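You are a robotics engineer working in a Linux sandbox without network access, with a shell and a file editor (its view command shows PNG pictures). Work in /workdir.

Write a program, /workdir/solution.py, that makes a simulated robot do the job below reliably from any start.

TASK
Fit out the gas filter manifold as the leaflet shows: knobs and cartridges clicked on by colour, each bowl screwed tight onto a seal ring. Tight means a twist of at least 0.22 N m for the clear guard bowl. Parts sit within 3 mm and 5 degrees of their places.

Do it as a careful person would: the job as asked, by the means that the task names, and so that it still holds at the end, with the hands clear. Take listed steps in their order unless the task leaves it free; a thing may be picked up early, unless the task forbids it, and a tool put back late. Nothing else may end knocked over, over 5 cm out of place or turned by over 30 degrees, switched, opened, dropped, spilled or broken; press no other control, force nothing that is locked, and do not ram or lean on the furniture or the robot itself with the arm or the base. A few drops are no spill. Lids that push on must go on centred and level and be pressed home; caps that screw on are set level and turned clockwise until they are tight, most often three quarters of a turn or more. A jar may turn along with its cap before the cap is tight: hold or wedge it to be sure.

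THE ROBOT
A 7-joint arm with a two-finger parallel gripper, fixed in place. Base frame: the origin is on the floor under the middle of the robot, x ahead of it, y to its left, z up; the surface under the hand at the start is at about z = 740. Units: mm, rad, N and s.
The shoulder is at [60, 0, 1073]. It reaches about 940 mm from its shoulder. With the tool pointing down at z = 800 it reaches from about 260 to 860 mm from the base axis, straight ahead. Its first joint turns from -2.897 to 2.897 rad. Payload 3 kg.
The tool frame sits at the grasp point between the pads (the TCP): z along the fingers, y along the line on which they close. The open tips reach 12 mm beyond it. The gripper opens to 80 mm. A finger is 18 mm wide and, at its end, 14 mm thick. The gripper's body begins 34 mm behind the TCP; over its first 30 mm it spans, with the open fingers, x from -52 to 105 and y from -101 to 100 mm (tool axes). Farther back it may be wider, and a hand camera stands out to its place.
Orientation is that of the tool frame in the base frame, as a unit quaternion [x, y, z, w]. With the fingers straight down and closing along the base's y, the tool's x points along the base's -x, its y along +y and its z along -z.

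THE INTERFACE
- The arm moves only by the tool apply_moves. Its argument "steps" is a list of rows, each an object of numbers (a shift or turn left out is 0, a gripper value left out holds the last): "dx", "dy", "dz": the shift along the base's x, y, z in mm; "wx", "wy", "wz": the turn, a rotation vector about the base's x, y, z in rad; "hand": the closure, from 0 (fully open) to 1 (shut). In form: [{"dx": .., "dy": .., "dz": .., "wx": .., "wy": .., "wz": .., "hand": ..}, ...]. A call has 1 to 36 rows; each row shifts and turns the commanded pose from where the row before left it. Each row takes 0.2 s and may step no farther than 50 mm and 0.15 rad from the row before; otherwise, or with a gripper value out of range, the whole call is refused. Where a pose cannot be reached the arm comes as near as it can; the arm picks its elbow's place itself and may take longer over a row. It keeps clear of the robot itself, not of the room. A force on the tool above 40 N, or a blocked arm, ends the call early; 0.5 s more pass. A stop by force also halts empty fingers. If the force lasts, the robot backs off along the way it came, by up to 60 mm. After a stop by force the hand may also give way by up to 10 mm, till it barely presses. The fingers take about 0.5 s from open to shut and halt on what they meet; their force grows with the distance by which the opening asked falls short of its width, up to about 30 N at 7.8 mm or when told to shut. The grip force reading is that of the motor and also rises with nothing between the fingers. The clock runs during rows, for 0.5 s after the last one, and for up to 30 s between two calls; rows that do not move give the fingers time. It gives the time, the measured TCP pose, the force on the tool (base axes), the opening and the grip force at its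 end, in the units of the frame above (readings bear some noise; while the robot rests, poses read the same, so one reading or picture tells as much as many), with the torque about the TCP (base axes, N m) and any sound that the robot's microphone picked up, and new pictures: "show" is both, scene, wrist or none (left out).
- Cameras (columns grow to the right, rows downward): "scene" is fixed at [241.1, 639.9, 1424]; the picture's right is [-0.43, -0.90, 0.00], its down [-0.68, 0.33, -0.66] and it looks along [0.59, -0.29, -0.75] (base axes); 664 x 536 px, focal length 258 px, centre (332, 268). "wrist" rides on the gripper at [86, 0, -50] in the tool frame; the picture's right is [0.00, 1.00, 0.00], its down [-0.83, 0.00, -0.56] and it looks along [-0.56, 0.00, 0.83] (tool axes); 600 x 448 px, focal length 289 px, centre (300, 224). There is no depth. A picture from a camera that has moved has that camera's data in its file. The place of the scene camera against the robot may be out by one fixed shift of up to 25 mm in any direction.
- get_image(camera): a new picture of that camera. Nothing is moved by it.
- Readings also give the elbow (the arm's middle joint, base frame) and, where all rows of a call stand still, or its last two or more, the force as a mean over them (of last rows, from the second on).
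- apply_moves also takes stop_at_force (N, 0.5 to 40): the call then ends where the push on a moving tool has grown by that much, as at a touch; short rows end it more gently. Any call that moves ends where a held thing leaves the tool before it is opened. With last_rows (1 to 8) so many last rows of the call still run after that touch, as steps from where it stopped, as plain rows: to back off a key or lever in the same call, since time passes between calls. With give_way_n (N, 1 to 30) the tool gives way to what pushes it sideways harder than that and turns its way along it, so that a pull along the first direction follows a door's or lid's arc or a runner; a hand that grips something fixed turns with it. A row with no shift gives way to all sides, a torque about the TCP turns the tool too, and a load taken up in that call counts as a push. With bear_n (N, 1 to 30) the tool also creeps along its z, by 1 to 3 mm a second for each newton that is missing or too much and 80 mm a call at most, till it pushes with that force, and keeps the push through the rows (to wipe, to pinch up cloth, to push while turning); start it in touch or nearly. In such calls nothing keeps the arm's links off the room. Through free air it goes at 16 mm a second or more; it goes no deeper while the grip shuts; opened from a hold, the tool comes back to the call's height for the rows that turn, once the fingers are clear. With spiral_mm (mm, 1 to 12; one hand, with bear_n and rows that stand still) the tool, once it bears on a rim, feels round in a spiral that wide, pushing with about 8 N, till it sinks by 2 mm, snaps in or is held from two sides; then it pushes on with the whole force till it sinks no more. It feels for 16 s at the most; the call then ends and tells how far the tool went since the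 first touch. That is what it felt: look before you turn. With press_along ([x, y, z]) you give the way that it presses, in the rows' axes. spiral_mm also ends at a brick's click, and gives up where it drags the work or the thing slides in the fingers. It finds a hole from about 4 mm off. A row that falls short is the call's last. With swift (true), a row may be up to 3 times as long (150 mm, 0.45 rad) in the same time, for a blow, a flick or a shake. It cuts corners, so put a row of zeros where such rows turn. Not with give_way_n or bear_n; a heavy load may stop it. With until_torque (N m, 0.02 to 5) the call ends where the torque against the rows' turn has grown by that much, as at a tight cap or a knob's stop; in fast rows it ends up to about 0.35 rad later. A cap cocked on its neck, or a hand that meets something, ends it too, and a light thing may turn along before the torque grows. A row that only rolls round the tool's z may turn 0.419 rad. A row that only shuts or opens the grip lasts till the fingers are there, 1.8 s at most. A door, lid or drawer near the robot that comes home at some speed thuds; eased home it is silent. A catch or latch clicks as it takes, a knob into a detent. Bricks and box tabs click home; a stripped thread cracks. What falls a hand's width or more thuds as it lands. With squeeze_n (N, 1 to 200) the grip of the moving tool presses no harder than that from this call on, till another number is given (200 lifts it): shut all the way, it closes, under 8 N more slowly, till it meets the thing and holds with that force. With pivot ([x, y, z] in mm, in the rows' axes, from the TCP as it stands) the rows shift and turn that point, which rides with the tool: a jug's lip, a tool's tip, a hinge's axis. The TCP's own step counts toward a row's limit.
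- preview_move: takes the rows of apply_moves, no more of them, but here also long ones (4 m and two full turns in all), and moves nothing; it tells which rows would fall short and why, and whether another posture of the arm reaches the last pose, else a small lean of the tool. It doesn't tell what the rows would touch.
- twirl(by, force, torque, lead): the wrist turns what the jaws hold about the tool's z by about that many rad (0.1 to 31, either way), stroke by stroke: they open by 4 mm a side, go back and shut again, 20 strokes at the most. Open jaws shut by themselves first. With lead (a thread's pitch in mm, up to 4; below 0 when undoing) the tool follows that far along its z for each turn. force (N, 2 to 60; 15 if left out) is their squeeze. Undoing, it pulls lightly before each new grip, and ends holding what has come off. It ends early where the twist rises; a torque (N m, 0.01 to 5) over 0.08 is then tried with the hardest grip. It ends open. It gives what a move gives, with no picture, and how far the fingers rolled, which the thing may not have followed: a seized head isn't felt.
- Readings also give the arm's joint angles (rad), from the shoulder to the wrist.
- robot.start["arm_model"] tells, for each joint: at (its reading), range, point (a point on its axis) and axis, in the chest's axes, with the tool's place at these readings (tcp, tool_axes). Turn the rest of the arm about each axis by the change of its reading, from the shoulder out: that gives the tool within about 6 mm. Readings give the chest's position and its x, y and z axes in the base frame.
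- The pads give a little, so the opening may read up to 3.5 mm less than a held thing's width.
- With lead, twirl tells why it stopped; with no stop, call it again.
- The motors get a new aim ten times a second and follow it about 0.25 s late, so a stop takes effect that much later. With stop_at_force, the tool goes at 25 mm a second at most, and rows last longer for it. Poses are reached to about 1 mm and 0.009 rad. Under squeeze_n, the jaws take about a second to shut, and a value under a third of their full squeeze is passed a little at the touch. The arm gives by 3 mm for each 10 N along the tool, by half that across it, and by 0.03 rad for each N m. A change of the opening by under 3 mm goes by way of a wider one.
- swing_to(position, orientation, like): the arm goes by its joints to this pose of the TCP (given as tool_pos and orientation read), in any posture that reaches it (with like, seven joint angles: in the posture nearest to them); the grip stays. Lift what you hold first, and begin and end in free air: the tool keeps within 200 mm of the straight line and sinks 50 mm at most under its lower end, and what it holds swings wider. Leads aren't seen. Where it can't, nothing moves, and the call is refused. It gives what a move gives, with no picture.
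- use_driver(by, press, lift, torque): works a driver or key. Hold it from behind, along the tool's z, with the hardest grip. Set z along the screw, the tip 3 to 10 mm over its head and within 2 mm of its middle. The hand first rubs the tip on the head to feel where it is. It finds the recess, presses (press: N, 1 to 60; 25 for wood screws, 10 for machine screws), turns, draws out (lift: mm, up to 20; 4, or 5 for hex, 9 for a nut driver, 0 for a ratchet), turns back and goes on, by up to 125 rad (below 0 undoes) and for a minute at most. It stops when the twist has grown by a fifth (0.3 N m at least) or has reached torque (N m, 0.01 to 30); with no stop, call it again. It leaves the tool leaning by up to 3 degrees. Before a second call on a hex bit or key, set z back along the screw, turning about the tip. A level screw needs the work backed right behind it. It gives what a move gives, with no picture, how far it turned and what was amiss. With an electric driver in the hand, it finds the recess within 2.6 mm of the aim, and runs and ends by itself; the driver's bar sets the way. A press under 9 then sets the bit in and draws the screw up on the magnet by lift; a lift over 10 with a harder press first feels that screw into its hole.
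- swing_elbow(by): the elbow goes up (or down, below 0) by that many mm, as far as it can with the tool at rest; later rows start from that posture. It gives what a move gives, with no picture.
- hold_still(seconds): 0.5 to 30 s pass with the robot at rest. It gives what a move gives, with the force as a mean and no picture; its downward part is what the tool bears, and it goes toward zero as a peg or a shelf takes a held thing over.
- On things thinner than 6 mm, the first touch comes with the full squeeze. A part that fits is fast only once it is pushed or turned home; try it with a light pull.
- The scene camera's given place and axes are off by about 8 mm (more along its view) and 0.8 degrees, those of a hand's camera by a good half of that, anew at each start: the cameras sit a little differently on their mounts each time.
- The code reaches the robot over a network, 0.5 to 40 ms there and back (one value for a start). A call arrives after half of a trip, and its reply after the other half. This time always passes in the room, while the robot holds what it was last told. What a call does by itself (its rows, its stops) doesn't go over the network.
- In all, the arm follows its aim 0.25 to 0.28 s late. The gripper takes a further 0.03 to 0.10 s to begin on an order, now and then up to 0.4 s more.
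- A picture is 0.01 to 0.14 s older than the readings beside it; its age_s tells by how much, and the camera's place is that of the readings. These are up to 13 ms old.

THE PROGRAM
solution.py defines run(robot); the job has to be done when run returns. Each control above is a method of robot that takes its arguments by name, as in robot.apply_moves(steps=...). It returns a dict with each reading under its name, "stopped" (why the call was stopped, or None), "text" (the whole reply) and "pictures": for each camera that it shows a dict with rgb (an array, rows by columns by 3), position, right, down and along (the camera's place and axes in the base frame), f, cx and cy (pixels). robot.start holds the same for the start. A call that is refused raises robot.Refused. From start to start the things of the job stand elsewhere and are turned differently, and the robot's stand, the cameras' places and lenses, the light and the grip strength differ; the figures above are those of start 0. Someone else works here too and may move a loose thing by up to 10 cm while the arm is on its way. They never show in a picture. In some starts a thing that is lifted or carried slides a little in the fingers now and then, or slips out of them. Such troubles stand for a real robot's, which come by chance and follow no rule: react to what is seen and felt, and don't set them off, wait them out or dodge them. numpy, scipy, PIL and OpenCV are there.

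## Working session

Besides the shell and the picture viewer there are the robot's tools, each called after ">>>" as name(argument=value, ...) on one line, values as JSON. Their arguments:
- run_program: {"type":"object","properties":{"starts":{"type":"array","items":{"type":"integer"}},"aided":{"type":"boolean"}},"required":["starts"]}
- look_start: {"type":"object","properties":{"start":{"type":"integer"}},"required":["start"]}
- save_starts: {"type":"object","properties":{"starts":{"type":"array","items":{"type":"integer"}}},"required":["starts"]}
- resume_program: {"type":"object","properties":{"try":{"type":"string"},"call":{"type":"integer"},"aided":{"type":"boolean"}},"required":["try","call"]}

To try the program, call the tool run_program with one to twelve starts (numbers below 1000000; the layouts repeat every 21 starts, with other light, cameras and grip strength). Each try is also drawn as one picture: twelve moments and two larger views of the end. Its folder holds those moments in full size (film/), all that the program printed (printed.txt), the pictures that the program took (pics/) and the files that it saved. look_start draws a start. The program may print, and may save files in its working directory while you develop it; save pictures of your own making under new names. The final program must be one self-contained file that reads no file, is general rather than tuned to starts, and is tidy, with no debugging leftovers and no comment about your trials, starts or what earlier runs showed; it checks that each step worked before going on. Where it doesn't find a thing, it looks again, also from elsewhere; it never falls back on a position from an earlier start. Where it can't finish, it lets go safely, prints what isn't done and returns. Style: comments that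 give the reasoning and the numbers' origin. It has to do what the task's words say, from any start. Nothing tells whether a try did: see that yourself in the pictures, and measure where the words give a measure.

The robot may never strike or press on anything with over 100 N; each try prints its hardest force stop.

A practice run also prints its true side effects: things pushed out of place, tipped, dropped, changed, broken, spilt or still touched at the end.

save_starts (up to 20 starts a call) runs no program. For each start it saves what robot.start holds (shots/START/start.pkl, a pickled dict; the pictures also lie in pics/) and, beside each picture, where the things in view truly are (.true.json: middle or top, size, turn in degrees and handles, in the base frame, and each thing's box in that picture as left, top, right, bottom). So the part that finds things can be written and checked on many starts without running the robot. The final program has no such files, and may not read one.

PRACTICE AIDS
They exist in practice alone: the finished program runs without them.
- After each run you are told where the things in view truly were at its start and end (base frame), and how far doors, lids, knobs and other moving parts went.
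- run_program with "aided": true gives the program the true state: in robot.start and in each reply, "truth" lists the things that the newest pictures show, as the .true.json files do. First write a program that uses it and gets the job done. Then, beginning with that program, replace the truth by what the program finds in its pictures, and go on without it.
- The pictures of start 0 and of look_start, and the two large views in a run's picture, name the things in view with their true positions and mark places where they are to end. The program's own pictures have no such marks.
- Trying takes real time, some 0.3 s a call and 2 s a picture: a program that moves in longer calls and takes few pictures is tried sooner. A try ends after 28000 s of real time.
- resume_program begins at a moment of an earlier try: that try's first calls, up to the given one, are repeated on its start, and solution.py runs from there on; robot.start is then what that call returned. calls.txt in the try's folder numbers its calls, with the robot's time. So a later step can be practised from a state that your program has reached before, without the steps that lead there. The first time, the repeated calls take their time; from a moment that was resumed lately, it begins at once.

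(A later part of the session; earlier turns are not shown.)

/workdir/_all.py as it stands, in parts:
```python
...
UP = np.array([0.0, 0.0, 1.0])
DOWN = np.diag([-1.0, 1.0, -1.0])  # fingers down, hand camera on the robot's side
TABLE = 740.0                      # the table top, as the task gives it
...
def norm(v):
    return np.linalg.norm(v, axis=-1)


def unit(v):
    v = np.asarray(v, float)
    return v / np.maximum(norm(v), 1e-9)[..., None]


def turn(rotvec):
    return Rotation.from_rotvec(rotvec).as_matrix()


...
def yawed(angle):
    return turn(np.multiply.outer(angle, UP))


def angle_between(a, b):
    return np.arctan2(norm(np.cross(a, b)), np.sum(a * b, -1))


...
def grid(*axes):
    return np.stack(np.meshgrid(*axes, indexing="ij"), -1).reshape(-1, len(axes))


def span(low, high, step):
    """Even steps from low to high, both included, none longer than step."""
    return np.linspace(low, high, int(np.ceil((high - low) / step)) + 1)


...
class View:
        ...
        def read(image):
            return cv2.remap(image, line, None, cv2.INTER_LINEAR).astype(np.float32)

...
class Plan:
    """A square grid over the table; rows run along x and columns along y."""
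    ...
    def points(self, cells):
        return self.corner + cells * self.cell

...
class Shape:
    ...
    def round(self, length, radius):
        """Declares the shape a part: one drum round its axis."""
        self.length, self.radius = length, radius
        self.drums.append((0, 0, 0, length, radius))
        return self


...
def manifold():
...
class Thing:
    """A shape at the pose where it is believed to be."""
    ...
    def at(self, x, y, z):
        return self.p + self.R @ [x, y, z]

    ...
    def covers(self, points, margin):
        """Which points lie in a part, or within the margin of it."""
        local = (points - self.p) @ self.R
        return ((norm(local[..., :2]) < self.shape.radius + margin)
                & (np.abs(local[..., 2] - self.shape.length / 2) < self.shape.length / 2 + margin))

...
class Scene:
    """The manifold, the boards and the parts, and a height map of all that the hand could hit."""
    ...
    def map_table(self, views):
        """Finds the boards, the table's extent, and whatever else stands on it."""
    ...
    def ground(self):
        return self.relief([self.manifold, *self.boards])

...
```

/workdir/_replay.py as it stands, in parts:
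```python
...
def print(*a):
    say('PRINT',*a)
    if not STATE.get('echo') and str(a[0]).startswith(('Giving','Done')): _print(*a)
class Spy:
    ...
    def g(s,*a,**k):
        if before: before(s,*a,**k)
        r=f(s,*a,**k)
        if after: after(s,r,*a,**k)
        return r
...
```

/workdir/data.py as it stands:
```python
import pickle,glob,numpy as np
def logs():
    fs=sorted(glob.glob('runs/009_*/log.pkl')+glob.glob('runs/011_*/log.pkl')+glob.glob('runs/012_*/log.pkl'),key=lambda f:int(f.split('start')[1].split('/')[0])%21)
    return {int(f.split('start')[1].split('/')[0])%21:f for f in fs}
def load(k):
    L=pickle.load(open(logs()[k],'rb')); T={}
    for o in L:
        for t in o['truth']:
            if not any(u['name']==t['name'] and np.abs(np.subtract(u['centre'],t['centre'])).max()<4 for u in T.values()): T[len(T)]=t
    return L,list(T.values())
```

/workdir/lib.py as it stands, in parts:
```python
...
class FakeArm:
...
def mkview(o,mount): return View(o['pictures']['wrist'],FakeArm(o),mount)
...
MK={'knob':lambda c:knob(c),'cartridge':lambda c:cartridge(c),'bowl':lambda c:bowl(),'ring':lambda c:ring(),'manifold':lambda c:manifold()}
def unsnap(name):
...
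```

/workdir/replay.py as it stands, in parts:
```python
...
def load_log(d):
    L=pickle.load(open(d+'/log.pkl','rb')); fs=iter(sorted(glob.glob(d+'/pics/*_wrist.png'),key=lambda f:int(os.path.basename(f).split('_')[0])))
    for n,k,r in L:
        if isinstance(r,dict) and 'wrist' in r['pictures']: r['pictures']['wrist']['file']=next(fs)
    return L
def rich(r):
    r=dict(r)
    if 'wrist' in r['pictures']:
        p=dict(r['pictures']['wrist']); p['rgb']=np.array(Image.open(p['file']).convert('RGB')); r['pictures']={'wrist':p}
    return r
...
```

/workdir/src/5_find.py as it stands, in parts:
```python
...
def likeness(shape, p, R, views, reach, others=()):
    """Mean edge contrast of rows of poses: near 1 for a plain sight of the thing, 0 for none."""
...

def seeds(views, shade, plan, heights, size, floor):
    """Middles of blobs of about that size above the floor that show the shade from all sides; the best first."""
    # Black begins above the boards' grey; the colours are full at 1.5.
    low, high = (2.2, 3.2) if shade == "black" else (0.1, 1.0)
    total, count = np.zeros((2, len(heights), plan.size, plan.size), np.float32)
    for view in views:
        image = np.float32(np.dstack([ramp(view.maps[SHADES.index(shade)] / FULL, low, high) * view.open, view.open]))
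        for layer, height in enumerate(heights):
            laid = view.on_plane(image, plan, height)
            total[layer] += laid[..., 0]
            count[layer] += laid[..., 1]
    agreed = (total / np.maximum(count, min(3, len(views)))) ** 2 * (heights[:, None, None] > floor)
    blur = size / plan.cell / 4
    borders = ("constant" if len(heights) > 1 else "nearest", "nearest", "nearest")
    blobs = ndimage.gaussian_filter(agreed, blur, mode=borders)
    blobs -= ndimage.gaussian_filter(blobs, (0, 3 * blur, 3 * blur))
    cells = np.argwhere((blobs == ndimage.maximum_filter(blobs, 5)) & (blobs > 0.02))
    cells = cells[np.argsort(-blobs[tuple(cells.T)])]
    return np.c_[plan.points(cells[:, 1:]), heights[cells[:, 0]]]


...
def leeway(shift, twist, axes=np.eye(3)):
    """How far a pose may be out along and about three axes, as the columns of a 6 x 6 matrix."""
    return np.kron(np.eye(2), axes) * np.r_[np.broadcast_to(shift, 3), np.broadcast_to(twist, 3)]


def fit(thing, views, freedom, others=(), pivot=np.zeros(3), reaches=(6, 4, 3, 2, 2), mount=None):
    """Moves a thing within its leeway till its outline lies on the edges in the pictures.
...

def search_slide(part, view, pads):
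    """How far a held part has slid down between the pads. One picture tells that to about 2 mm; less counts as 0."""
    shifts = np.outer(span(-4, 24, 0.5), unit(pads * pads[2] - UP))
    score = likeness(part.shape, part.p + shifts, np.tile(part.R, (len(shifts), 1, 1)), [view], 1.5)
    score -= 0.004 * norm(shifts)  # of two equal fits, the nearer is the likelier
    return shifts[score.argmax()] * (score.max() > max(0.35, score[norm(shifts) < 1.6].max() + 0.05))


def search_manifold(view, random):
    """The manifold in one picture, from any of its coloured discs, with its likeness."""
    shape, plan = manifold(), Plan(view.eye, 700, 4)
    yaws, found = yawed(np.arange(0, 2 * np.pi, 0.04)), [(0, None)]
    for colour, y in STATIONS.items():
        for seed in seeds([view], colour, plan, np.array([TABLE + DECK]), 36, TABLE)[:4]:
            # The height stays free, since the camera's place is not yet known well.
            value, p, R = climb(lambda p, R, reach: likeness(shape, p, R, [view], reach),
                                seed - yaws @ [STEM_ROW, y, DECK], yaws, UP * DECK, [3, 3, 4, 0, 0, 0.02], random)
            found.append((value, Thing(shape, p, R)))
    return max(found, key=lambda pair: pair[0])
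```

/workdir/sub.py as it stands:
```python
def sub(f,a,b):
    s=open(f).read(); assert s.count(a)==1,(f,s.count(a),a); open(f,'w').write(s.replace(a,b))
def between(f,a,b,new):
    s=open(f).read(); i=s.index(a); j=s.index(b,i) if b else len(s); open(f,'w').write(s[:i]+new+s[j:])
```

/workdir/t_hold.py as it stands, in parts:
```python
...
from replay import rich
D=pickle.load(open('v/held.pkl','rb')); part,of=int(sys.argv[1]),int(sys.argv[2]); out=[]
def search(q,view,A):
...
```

View /workdir/v/a.png

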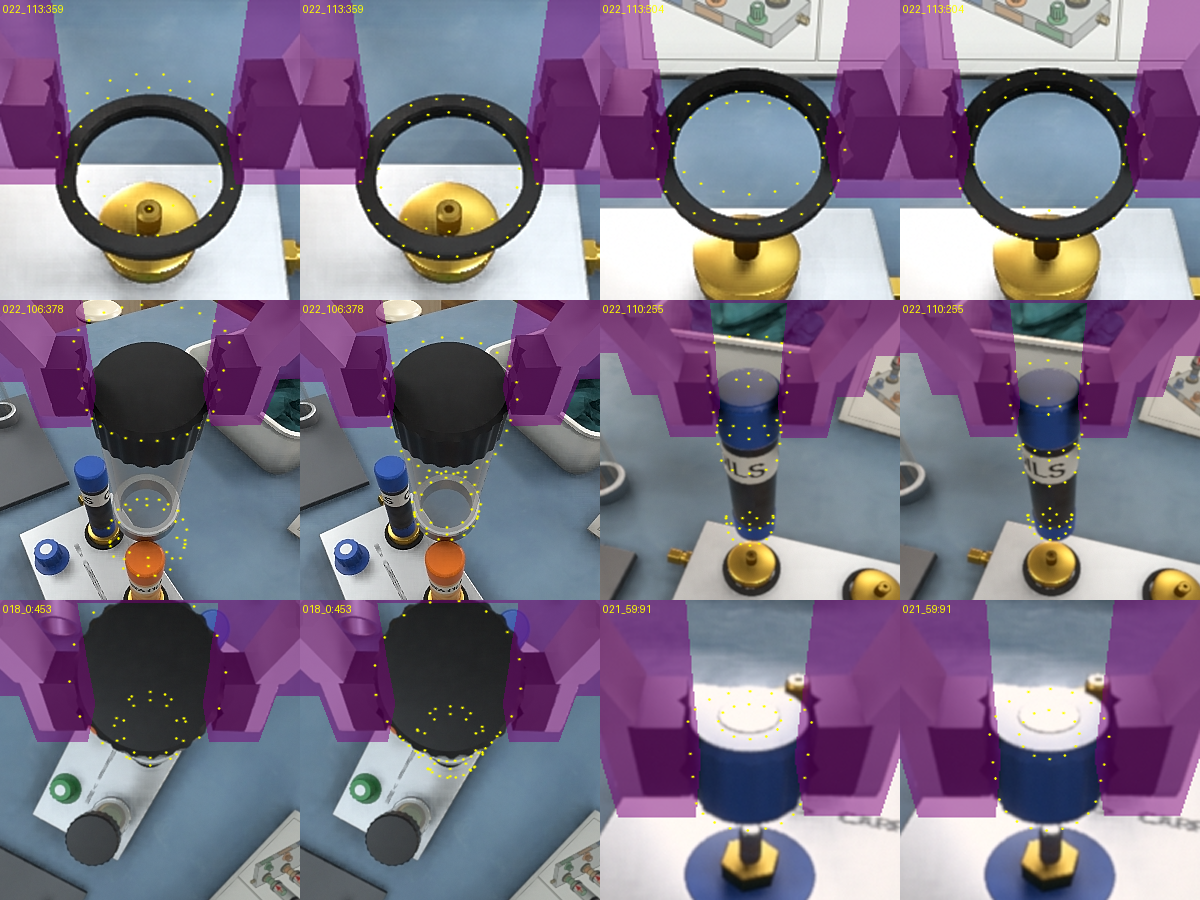

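```bash
cd /workdir && python3 - <<'EOF'
import glob,re,collections
C=collections.defaultdict(lambda:[0,0])
for f in sorted(glob.glob('runs/01[4589]_*/notes.txt')+glob.glob('runs/02*/notes.txt')):
    N=open(f).read().splitlines(); key=None
    for l in N:
        if 'PICK' in l:
            m=re.search(r'PICK (?:(\w+) )?(knob|ring|cartridge|bowl) \[.*?\] slant (\S+) (\[.*?\])',l); key=None
            gp=eval(m[4]); pend=(m[2],round((gp[0]**2+gp[2]**2)**.5) if m[2]=='ring' else ('slant' if abs(float(m[3]))>20 else 'straight'))
        if 'gripped w' in l: key=pend; C[key][0]+=1
        if key and 'not in the fingers' in l: C[key][1]+=1; key=None
for k,v in sorted(C.items(),key=str): print(k,v)
EOF
cat /tmp/snap1.log; ls v/snap*
```

```text
('bowl', 'slant') [68, 4]
('bowl', 'straight') [83, 2]
('cartridge', 'slant') [26, 1]
('cartridge', 'straight') [96, 2]
('knob', 'slant') [33, 3]
('knob', 'straight') [151, 1]
('ring', 10) [85, 2]
('ring', 12) [1, 0]
('ring', 13) [112, 2]
('ring', 14) [38, 3]
v/snap_022_start108_526.pkl
v/snap_022_start109_174.pkl
v/snap_022_start113_216.pkl
v/snap_022_start115_312.pkl
```

```bash
cd /workdir && cat > /tmp/e3.py <<'EOF'
import sys; sys.path.insert(0,'/workdir')
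from sub import sub,between
between('src/5_find.py','def search_slide(','def search_manifold(','''def search_hold(grip, arm, view):
    """Updates a held part's pose in the tool frame from one picture. Returns whether it has gone askew.

    Mostly it just slides down between the pads. A picture tells that to about 2 mm; less counts as 0.
    A swing or a shift to the side has to show plainly, since glare and things behind it mimic those.
    """
    shape, pads = grip.shape, np.array([0, 1, 0])
    down = unit(-arm.R[2] * (1 - pads))
    height = np.clip((5 * UP - grip.p) @ grip.axis, 0, shape.length)  # where the pads have it
    lever = max(height, shape.length - height, 25)
    sway = min(30, 0.7 * lever)
    # In mm: down, across, and the swing of its far end.
    moves = np.r_[grid(span(-4, 24, 0.5), [0], [0]), grid(span(-4, 20, 1.5), span(-8, 8, 2), span(-sway, sway, 1.5))]
    R = turn(np.outer(moves[:, 2] / lever, pads)) @ grip.R
    p = grip.at(0, 0, height) + moves[:, :2] @ [down, np.cross(pads, down)] - height * R[:, :, 2]
    spine = p[:, None] + span(0, shape.length, 4)[:, None] * R[:, None, :, 2]
    between_pads = ((np.abs(spine[..., 0]) < 11) & (spine[..., 2] < 13)).any(1)
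    score = likeness(shape, arm.p + p @ arm.R.T, arm.R @ R, [view], 1.5) * between_pads
    score -= 0.004 * norm(moves)  # of two equal fits, the nearer is the likelier
    aside = np.abs(moves[:, 1:]).max(1)
    askew = score.max() > max(0.58, score[aside < 2.1].max() + 0.12)
    best = np.argmax(score - (aside > 0) * (not askew))
    if askew or score[best] > max(0.35, score[(aside == 0) & (norm(moves) < 1.6)].max() + 0.05):
        grip.p, grip.R = p[best], R[best]
    return askew


''')
EOF
python3 /tmp/e3.py; cat > t_hold4.py <<'EOF'
from lib import *
from replay import rich
D=pickle.load(open('v/held.pkl','rb')); part,of=int(sys.argv[1]),int(sys.argv[2])
runs=sorted({o['run'] for o in D})[part::of]; t0=time.time(); n=0
for o in D:
    if o['run'] not in runs or o['k']>2: continue
    A=FakeArm(o['r']); v=mkview(rich(o['r']),o['mount']); shape=MK[o['kind']](o['colour'])
    if o['k']==1: g=Thing(shape,o['gp'].copy(),turn([0,o['slant'],0])@DOWN)
    m0=A.p+A.R@g.middle; a0=g.axis
    askew=search_hold(g,A,v); m1=A.p+A.R@g.middle; n+=1
    if askew or abs((m1-m0)[2]-o['old'])>1.1:
        t=min(o['truth'],key=lambda t:norm(m0-t['centre'])) if o['truth'] else None
        print(o['run'].replace('start',''),o['n'],o['kind'],(o['goal'] or '')[:4],'ASKEW' if askew else '','old',o['old'],'new',(m1-m0).round(1),'sw',np.degrees(angle_between(a0,g.axis)).round(),
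          *(('err',(m1-t['centre']).round(1),'tilt',np.degrees(np.arccos((A.R@g.axis)[2])).round(),t['tilt']) if t else ()))
print(n,(time.time()-t0)/n)
EOF
export OMP_NUM_THREADS=1 OPENBLAS_NUM_THREADS=1; time (python3 t_hold4.py 0 2 > /tmp/h0 & python3 t_hold4.py 1 2 > /tmp/h1; wait); sort /tmp/h0 /tmp/h1
```

```text
018_16 64 knob seat  old 0.0 new [ 0. -0.  2.] sw 0.0 err [-0.2  0.   1.4] tilt 1.0 0
018_19 193 ring seat  old 2.0 new [0. 0. 0.] sw 0.0 err [ 0.9  0.4 -2.7] tilt 0.0 4
018_19 195 ring seat  old 0.0 new [ 0.  -0.   2.5] sw 0.0 err [0.5 0.4 0.4] tilt 0.0 4
018_5 130 knob seat  old 2.0 new [0. 0. 0.] sw 0.0 err [ 0.8  0.8 -0.7] tilt 0.0 0
018_5 270 ring seat  old 0.0 new [-0.  0.  2.] sw 0.0 err [ 0.3  1.3 -0.7] tilt 0.0 4
018_5 273 ring seat  old 2.0 new [0. 0. 0.] sw 0.0 err [ 0.7  0.7 -0.8] tilt 0.0 4
018_5 763 bowl lay  old -0.0 new [-0. -0. -4.] sw 0.0 err [-0.4  0.3 -4.2] tilt 90.0 90
018_5 766 bowl lay  old -3.0 new [0. 0. 0.] sw 0.0 err [-1.1  0.9 -3.9] tilt 90.0 89
018_8 260 bowl stan  old 2.0 new [0. 0. 0.] sw 0.0 err [1.3 0.  0.3] tilt 0.0 0
019_46 159 ring seat ASKEW old 0.0 new [ 0.   4.  -0.5] sw 0.0 err [-0.2  3.1 -2.3] tilt 0.0 1
019_49 420 ring seat  old 0.0 new [-0.  0.  2.] sw 0.0 err [-0.4  0.7 -0.8] tilt 1.0 3
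019_49 519 ring stan ASKEW old -0.0 new [-0.2 -0.1 -2. ] sw 7.0 err [-0.4 -0.7 -1.1] tilt 6.0 6
019_57 1028 ring stan ASKEW old -6.5 new [-1.2 -2.  -2. ] sw 10.0 err [-1.5 -1.4 -0.1] tilt 10.0 7
019_57 331 ring stan ASKEW old 3.0 new [-1.3 -2.2 -3.4] sw 17.0 err [-1.3 -1.7 -0.9] tilt 16.0 13
019_57 354 ring stan ASKEW old 0.0 new [0.5 1.7 1. ] sw 7.0 err [ 0.1  1.4 -2.2] tilt 7.0 4
019_57 722 ring stan ASKEW old -0.0 new [-1.2 -2.  -3.5] sw 10.0 err [-0.4 -0.9 -0.9] tilt 10.0 7
019_57 724 ring stan  old -8.0 new [0. 0. 0.] sw 0.0 err [-0.   0.1 -0.8] tilt 10.0 7
019_57 744 ring stan ASKEW old -5.5 new [-1.7 -1.7 -2. ] sw 10.0 err [-2.  -1.6 -0.5] tilt 10.0 7
019_57 767 ring stan ASKEW old -0.0 new [-0.2 -0.2 -3.5] sw 7.0 err [-0.2  0.1 -2.4] tilt 7.0 8
019_57 817 ring seat  old 0.0 new [ 0. -0.  2.] sw 0.0 err [-0.8 -0.7 -0.7] tilt 1.0 3
019_59 860 ring seat  old -2.0 new [0. 0. 0.] sw 0.0 err [0.6 0.3 0.2] tilt 0.0 0
019_60 615 ring seat  old -2.0 new [0. 0. 0.] sw 0.0 err [ 0.8 -0.3 -0.1] tilt 0.0 0
019_62 179 ring seat ASKEW old 0.0 new [ 4.2 -4.3 -0.5] sw 0.0 err [ 3.9 -3.7 -3.6] tilt 0.0 3
021_46 202 ring seat  old -0.0 new [ 0.  0. -2.] sw 0.0 err [ 0.3  0.2 -1.8] tilt 0.0 0
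022_106 378 bowl seat ASKEW old -0.0 new [  9.6  16.3 -15.6] sw 14.0
022_106 455 bowl lay ASKEW old -0.0 new [-0.  4. -5.] sw 3.0
022_108 567 bowl lay  old 3.0 new [0. 0. 0.] sw 0.0
022_108 660 bowl lay  old 0.0 new [-0.  0.  4.] sw 0.0
022_108 720 bowl lay  old 0.0 new [ 0. -0.  3.] sw 0.0
022_108 746 bowl lay  old 0.0 new [0. 0. 3.] sw 0.0
022_108 748 bowl lay  old 3.5 new [0. 0. 0.] sw 0.0
022_108 775 bowl lay  old 4.0 new [0. 0. 0.] sw 0.0
022_108 777 bowl lay  old 0.0 new [-0.  0.  4.] sw 0.0
022_108 94 knob seat  old 0.0 new [-0.  -0.   2.5] sw 0.0
022_110 323 cartridge lay  old 0.0 new [0.  0.  3.5] sw 0.0
022_113 359 ring seat ASKEW old -10.5 new [-4.3 -4.3 -0.5] sw 3.0
022_113 504 ring seat ASKEW old -6.5 new [-1.1 -1.1  1.1] sw 13.0
022_113 639 ring seat ASKEW old -2.5 new [ 0.2  0.3 -2. ] sw 10.0
022_114 118 knob seat ASKEW old 4.0 new [3.4 0.9 0.4] sw 27.0
022_115 155 knob seat ASKEW old 0.0 new [ 3.2  3.1 -0.5] sw 37.0
616 0.42746661661507246
644 0.42049096237798655
real	4m31.984s
user	7m54.654s
sys	0m49.849s
```

```bash
cd /workdir && cat > /tmp/e4.py <<'EOF'
import sys; sys.path.insert(0,'/workdir')
from sub import sub,between
sub('src/5_find.py','''def seeds(views, shade, plan, heights, size, floor):
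    """Middles of blobs of about that size above the floor that show the shade from all sides; the best first."""''',
'''def seeds(views, shade, plan, heights, size, floor, hollow=False):
    """Middles of blobs (or level hoops) of that size above the floor that show the shade from all sides; best first."""''')
between('src/5_find.py','    blur = size / plan.cell / 4','    cells = np.argwhere((blobs','''    if hollow:
        inward = size / 2 - norm(np.indices((13, 13)).T - 6) * plan.cell
        rim, hole = np.abs(inward) < 0.7 * plan.cell, inward > 1.5 * plan.cell
        blobs = ndimage.convolve(ndimage.gaussian_filter1d(agreed, 0.7, 0), [rim / rim.sum() - hole / hole.sum()])
    else:
        blur = size / plan.cell / 4
        borders = ("constant" if len(heights) > 1 else "nearest", "nearest", "nearest")
        blobs = ndimage.gaussian_filter(agreed, blur, mode=borders)
        blobs -= ndimage.gaussian_filter(blobs, (0, 3 * blur, 3 * blur))
''')
EOF
python3 /tmp/e4.py; cat > t_seed.py <<'EOF'
from lib import *
from replay import load_log,rich
def ranks(S,V,targets,known=()):
    plan = Plan(S.manifold.p, 700, 5)
    cells = S.plan.cells(plan.points(np.indices((plan.size,) * 2).transpose(1, 2, 0)))
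    floor = np.where(S.table & (S.into_heap < 25), S.ground(), np.inf)[cells]
    heights = TABLE + np.arange(2, 70, plan.cell); out=[]
    for size,h in ((44,False),(39,True)):
        sd=seeds(V,'black',plan,heights,size,floor,h); sd=np.array([s for s in sd if not any(p.covers(s,5) for p in known)])[:40]
        out.append([(int(k),int(norm(sd[k]-t))) if len(ks:=np.flatnonzero(norm(sd-t)<15)) and (k:=ks[0])>=0 else None for t in targets])
    return out
def views(L,mount,a,b): return [mkview(rich(L[i][2]),mount) for i in range(a,b+1) if isinstance(L[i][2],dict) and 'wrist' in L[i][2]['pictures']]
if sys.argv[1]=='hunts':
  for snap,cases in (('022_start113_216',[(216,228,(-123,151,2)),(478,489,(18,-86,40)),(531,543,(24,-89,34)),(574,585,(24,-89,34))]),('022_start109_174',[(174,186,(-104,181,2))]),('022_start115_312',[(312,324,(-12,195,12)),(439,451,(3,196,11))])):
    S,mount=unsnap(snap); L=load_log('runs/'+snap[:12])
    for a,b,t in cases:
        V=views(L,mount,a,b); print(snap,a,len(V),ranks(S,V,[S.manifold.at(*t)],[p for p in S.parts if p.shape.kind!='ring' or a<400]))
else:
  import re
  for d in sorted(glob.glob('runs/018_*')+glob.glob('runs/021_*')):
    notes=open(d+'/notes.txt').read().splitlines(); L=load_log(d); l=next(l for l in notes if 'SURVEY' in l)
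    m=re.search(r'mount (\[.*?\]) (\[.*?\])',l); mount=np.r_[eval(m[1]),np.array(eval(m[2]))/1000]; n=int(l[1:5])
    V=views(L,mount,3,n); T={str(np.round(np.array(t['centre'])/8))+t['name']:t for e in L[:n+1] if isinstance(e[2],dict) for t in e[2].get('truth',[])}.values()
    t=next(t for t in T if t['name']=='filter manifold'); M=Thing(manifold(),np.r_[t['centre'][:2],TABLE],yawed(np.radians(t['yaw']+90)))
    fit(M,V[:5],leeway([3,3,0],[0,0,.02]),reaches=(3,2,2,2)); S=Scene(M,np.random.default_rng(0)); S.map_table(V)
    print(d,ranks(S,V,[np.array(t['centre']) for t in T if t['name'].endswith('ring')]))
EOF
export OMP_NUM_THREADS=1 OPENBLAS_NUM_THREADS=1; time (python3 t_seed.py hunts > /tmp/h0 & python3 t_seed.py surveys > /tmp/h1; wait); cat /tmp/h0 /tmp/h1
```

```text
022_start113_216 216 4 [[None], [(0, 1)]]
022_start113_216 478 4 [[(2, 14)], [(0, 8)]]
022_start113_216 531 4 [[None], [(0, 3)]]
022_start113_216 574 4 [[None], [(0, 3)]]
022_start109_174 174 4 [[None], [(0, 1)]]
022_start115_312 312 4 [[(1, 9)], [(0, 5)]]
022_start115_312 439 4 [[(0, 11)], [(0, 2)]]
runs/018_start0 [[None, None, None], [(2, 4), (0, 4), (1, 2)]]
runs/018_start14 [[None, None, None], [(2, 2), (1, 3), (0, 2)]]
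runs/018_start16 [[None, None, None], [(2, 4), (1, 2), (0, 2)]]
runs/018_start19 [[None, None, None], [(2, 2), (1, 4), (0, 2)]]
runs/018_start3 [[None, None, None], [(1, 4), (0, 3), (2, 4)]]
runs/018_start5 [[None, None, None], [(0, 2), (1, 3), (2, 4)]]
runs/018_start8 [[None, None, None], [(2, 5), (1, 4), (0, 3)]]
runs/018_start9 [[None, None, None], [(2, 4), (0, 2), (1, 2)]]
runs/021_start43 [[None, None, None], [(0, 2), (2, 3), (1, 2)]]
runs/021_start44 [[None, None, None], [(2, 2), (1, 3), (0, 3)]]
runs/021_start46 [[None, None, None], [(2, 2), (0, 3), (1, 2)]]
runs/021_start49 [[None, None, None], [(0, 3), (1, 4), (2, 3)]]
runs/021_start53 [[None, None, None], [(0, 3), (1, 3), (2, 3)]]
runs/021_start54 [[None, None, None], [(0, 2), (1, 2), (2, 3)]]
runs/021_start59 [[None, None, None], [(2, 2), (1, 2), (0, 3)]]
runs/021_start60 [[None, None, None], [(2, 5), (1, 3), (0, 3)]]
real	1m14.999s
user	1m27.502s
sys	0m1.593s
```

```bash
cd /workdir && wc -l src/*.py && cat src/1_base.py src/2_arm.py
```

```text
   73 src/1_base.py
  192 src/2_arm.py
  146 src/3_view.py
  209 src/4_shapes.py
  178 src/5_find.py
  181 src/6_scene.py
  210 src/7_hand.py
  449 src/8_job.py
 1638 total
"""Fits out the gas filter manifold in the leaflet's order: knobs, seal rings, cartridges, bowls.

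The hand camera calibrates itself on the manifold and finds each part by its outline. A part that
stands goes straight to its seat; one that lies is first stood up on the table. Each step is checked
by sight, force or sound, and a part that is not where it should be is looked for again.

Units are mm, rad and N. A pose is a position p with a rotation matrix R, in the base frame.
"""

import cv2
import numpy as np
from scipy import ndimage
from scipy.linalg import block_diag
from scipy.spatial.transform import Rotation

UP = np.array([0.0, 0.0, 1.0])
DOWN = np.diag([-1.0, 1.0, -1.0])  # fingers down, hand camera on the robot's side
TABLE = 740.0                      # the table top, as the task gives it


class Trouble(Exception):
    """A step did not work; the caller looks again or gives the step up."""


def norm(v):
    return np.linalg.norm(v, axis=-1)


def unit(v):
    v = np.asarray(v, float)
    return v / np.maximum(norm(v), 1e-9)[..., None]


def turn(rotvec):
    return Rotation.from_rotvec(rotvec).as_matrix()


def rotvec(matrix):
    return Rotation.from_matrix(matrix).as_rotvec()


def yawed(angle):
    return turn(np.multiply.outer(angle, UP))


def angle_between(a, b):
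    return np.arctan2(norm(np.cross(a, b)), np.sum(a * b, -1))


def swing(a, b):
    """Rotation vector of the shortest turn from direction a to direction b."""
    return unit(np.cross(a, b)) * angle_between(a, b)[..., None]


def frame_along(axes):
    """Frames with these z axes and a level y axis."""
    y = yawed(np.arctan2(axes[..., 1], axes[..., 0]))[..., 1]
    return np.stack([np.cross(y, axes), y, axes], -1)


def ramp(x, low, high):
    return np.clip((x - low) / (high - low), 0, 1)


def grid(*axes):
    return np.stack(np.meshgrid(*axes, indexing="ij"), -1).reshape(-1, len(axes))


def span(low, high, step):
    """Even steps from low to high, both included, none longer than step."""
    return np.linspace(low, high, int(np.ceil((high - low) / step)) + 1)


# ---------------------------------------------------------------------------
# The arm
# ---------------------------------------------------------------------------

class Kinematics:
    """The arm's own model, for judging many tool poses without moving."""

    def __init__(self, start):
        model = start["arm_model"]
        origin, axes = np.array(start["chest position"]), np.array(start["chest axes"])
        self.zero = np.array(model["at"])
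        self.low, self.high = np.array(model["range"]).T
        self.points = origin + np.array(model["point"]) @ axes
        self.axes = unit(np.array(model["axis"]) @ axes)
        self.tcp = origin + np.array(model["tcp"]) @ axes
        self.tool = (np.array(model["tool_axes"]) @ axes).T
        self.shoulder = self.points[0]

    def forward(self, q):
        """Joint points, joint axes, TCP and tool axes for rows of joint angles."""
        R, t = np.tile(np.eye(3), (len(q), 1, 1)), np.zeros((len(q), 3))
        points, axes = [], []
        for point, axis, angle in zip(self.points, self.axes, (q - self.zero).T):
            points.append(R @ point + t)
            axes.append(R @ axis)
            R = R @ turn(np.outer(angle, axis))
            t = points[-1] - R @ point
        return np.stack(points, 1), np.stack(axes, 1), R @ self.tcp + t, R @ self.tool

    def polar(self, p, R):
        """A pose as (bearing, radius, height, lean x, lean y, roll) about the shoulder.

        Paths that are straight in these keep the arm's shape and never wind the last
        joint past its ends; the roll is unwrapped about the middle of that joint's range.
        """
        offset = p - self.shoulder
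        bearing = np.arctan2(offset[..., 1], offset[..., 0])
        local = yawed(-bearing) @ R
        lean = swing(-UP, local[..., 2])
        level = turn(-lean) @ local
        middle = -(self.low[6] + self.high[6]) / 2
        roll = np.arctan2(-level[..., 0, 1], level[..., 1, 1])
        roll = (roll - middle + np.pi) % (2 * np.pi) - np.pi + middle
        return np.stack([bearing, norm(offset[..., :2]), p[..., 2], lean[..., 0], lean[..., 1], roll], -1)

    def pose(self, polar):
        bearing, radius, height, lean_x, lean_y, roll = np.moveaxis(polar, -1, 0)
        p = np.stack([self.shoulder[0] + radius * np.cos(bearing),
                      self.shoulder[1] + radius * np.sin(bearing), height], -1)
        lean = turn(np.stack([lean_x, lean_y, 0 * roll], -1))
        return p, yawed(bearing) @ lean @ yawed(roll) @ DOWN

    def solve(self, p, R):
        """Elbow-up joint angles for rows of poses, and the strain of each (inf: out of reach)."""
        polar = self.polar(p, R)
        q = np.tile([0, 0.4, 0, 2.0, 0, 0.8, 0], (len(p), 1))
        q[:, 0], q[:, 6] = polar[:, 0], -polar[:, 5]
        for _ in range(30):
            points, axes, tcp, tool = self.forward(q)
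            # 300 mm weigh as much as one radian, about the length of a link.
            miss = np.c_[(p - tcp) / 300, rotvec(R @ tool.transpose(0, 2, 1))]
            J = np.concatenate([np.cross(axes, tcp[:, None] - points) / 300, axes], 2)
            inverse = J @ np.linalg.inv(J.transpose(0, 2, 1) @ J + 1e-3 * np.eye(6))
            relax = -q * [0, 0, 0.3, 0, 0.1, 0, 0]  # spare freedom keeps the arm in one plane
            rest = miss - np.einsum("nji,nj->ni", J, relax)
            step = relax + np.einsum("nji,ni->nj", inverse, rest)
            q = q + step / np.maximum(1, np.abs(step).max(1) / 0.35)[:, None]
            q[:, 3] = np.maximum(q[:, 3], 0.6)  # the elbow is straight at 0.47
            q = np.clip(q, self.low + 0.12, self.high - 0.12)
        room = np.minimum(q - self.low, self.high - q).min(1)
        # With joint 6 near zero the hand lines up with the forearm, and joint 5 may flip.
        strain = (ramp(q[:, 5], 0.4, -0.1) + ramp(q[:, 3], 1.0, 0.6)
                  + ramp(np.abs(q[:, 4]), 0.9, 1.7) + ramp(room, 0.45, 0.12))
        reached = (norm(miss) < 0.006) & (q[:, 5] > -0.15) & (np.abs(q[:, 4]) < 1.8)
        return q, np.where(reached, strain, np.inf)


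class Arm:
    """Sends moves, and keeps track of the commanded and the measured pose."""

    def __init__(self, robot):
        self.robot = robot
        self.model = Kinematics(robot.start)
        self.note(robot.start)
        self.take_aim()

    def note(self, reply):
        self.reply = reply
        self.p = np.array(reply["tool_pos"], float)
        self.R = Rotation.from_quat(reply["orientation"]).as_matrix()
        self.width = reply["gripper_width"]
        self.force = np.array(reply.get("mean force", reply["contact_force"]), float)
        self.heard = str(reply.get("heard", ""))
        return reply

    @property
    def tips(self):
        """Height of the fingers' lowest point."""
        return min((self.p + grid(*zip(*box)) @ self.R.T)[:, 2].min() for box in finger_boxes(self.width))

    def take_aim(self):
        """After a stop the robot commands the pose that it measures."""
        self.aim_p, self.aim_R = self.p.copy(), self.R.copy()

    def rows(self, poses):
        p, R, rows = self.aim_p, self.aim_R, []
        for next_p, next_R in poses:
            values = np.r_[next_p - p, rotvec(next_R @ R.T)]
            rows.append(dict(zip(("dx", "dy", "dz", "wx", "wy", "wz"), map(float, values))))
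            p, R = next_p, next_R
        return rows

    def follow(self, poses, **options):
        """Runs through the poses, a row each. Returns why it stopped early, or None."""
        heard = ""
        for first in range(0, len(poses), 36):
            piece = poses[first:first + 36]
            self.note(self.robot.apply_moves(steps=self.rows(piece), **options))
            self.heard = heard = heard + self.heard
            if self.reply["stopped"]:
                self.take_aim()
                return self.reply["stopped"]
            self.aim_p, self.aim_R = piece[-1]
        return None

    def line(self, p, R=None, step=30.0, rest=0, **options):
        """Straight to a pose in rows of at most step mm, then so many rows at rest."""
        R = self.aim_R if R is None else R
        shift, twist = p - self.aim_p, rotvec(R @ self.aim_R.T)
        count = int(max(1, np.ceil(norm(shift) / step), np.ceil(norm(twist) / min(0.12, step / 100))))
        poses = [(self.aim_p + shift * s, turn(twist * s) @ self.aim_R) for s in np.arange(1, count + 1) / count]
        return self.follow(poses + poses[-1:] * rest, **options)

    def shift(self, by, **options):
        return self.line(self.aim_p + by, **options)

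    def align(self, R):
        if norm(rotvec(R @ self.aim_R.T)) > 0.01:
            self.line(self.aim_p, R)

    def settle(self, target, within, point=np.zeros(3)):
        """Joint friction leaves the tool up to 3 mm off: aims beside a target till a point of the tool is on it.

        The 0.01 rad that it leaves in the axes stay; turning by so little only shakes the joints.
        """
        for _ in range(6):
            miss = target - self.p - self.R @ point
            if norm(miss * [1, 1, 0.4]) < within or self.shift(0.8 * miss, step=3, rest=1, stop_at_force=8):
                return

    def jaws(self, opening):
        self.note(self.robot.apply_moves(steps=[{"hand": float(np.clip(1 - opening / 80, 0, 1))}]))
        if self.reply["stopped"]:
            self.take_aim()

    def twirl(self, by, **options):
        """Turns what the jaws hold along a thread. Returns how far, and why it stopped."""
        self.note(self.robot.twirl(by=float(by), **options))
        self.take_aim()
        return abs(self.reply.get("fingers rolled", 0)), self.reply["stopped"] or ""

    def sweep(self, path, step=40.0):
        """Straight up to a path in polar form and along it. Returns False, unmoved, if it is out of reach."""
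        p, R = self.model.pose(path)
        cost = np.maximum(norm(np.diff(p, axis=0)) / step, norm(rotvec(R[1:] @ R[:-1].transpose(0, 2, 1))) / 0.13)
        done = np.r_[0, np.cumsum(cost + 1e-6)]
        rows = np.stack([np.interp(span(0, done[-1], 1), done, column) for column in path.T], 1)
        poses = list(zip(*self.model.pose(rows)))
        stride = int(np.ceil(len(poses) / 35))
        if "would fall short" in self.robot.preview_move(steps=self.rows(poses[:-1:stride] + poses[-1:])):
            return False
        stopped = (norm(poses[0][0] - self.aim_p) > 2 and self.line(*poses[0], step)) or self.follow(poses[1:])
        if stopped:
            raise Trouble(f"the arm was stopped on its way ({stopped})")
        # The robot's own choice of elbow drifts sideways over many moves, till poses fall out of reach.
        if abs(self.reply["joint angles"][2] - self.model.solve(self.p[None], self.R[None])[0][0, 2]) > 0.4:
            self.shift(40 * UP)
            self.swing_to(self.aim_p, self.aim_R)
            self.line(*poses[-1])
        return True

    def swing_to(self, p, R):
        """By the joints into the elbow-up posture; only for free air."""
        q, _ = self.model.solve(p[None], R[None])
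        try:
            self.note(self.robot.swing_to(position=p.tolist(), like=q[0].tolist(),
                                          orientation=Rotation.from_matrix(R).as_quat().tolist()))
        except self.robot.Refused as refusal:
            raise Trouble(f"the arm cannot get there ({refusal})")
        self.take_aim()
```

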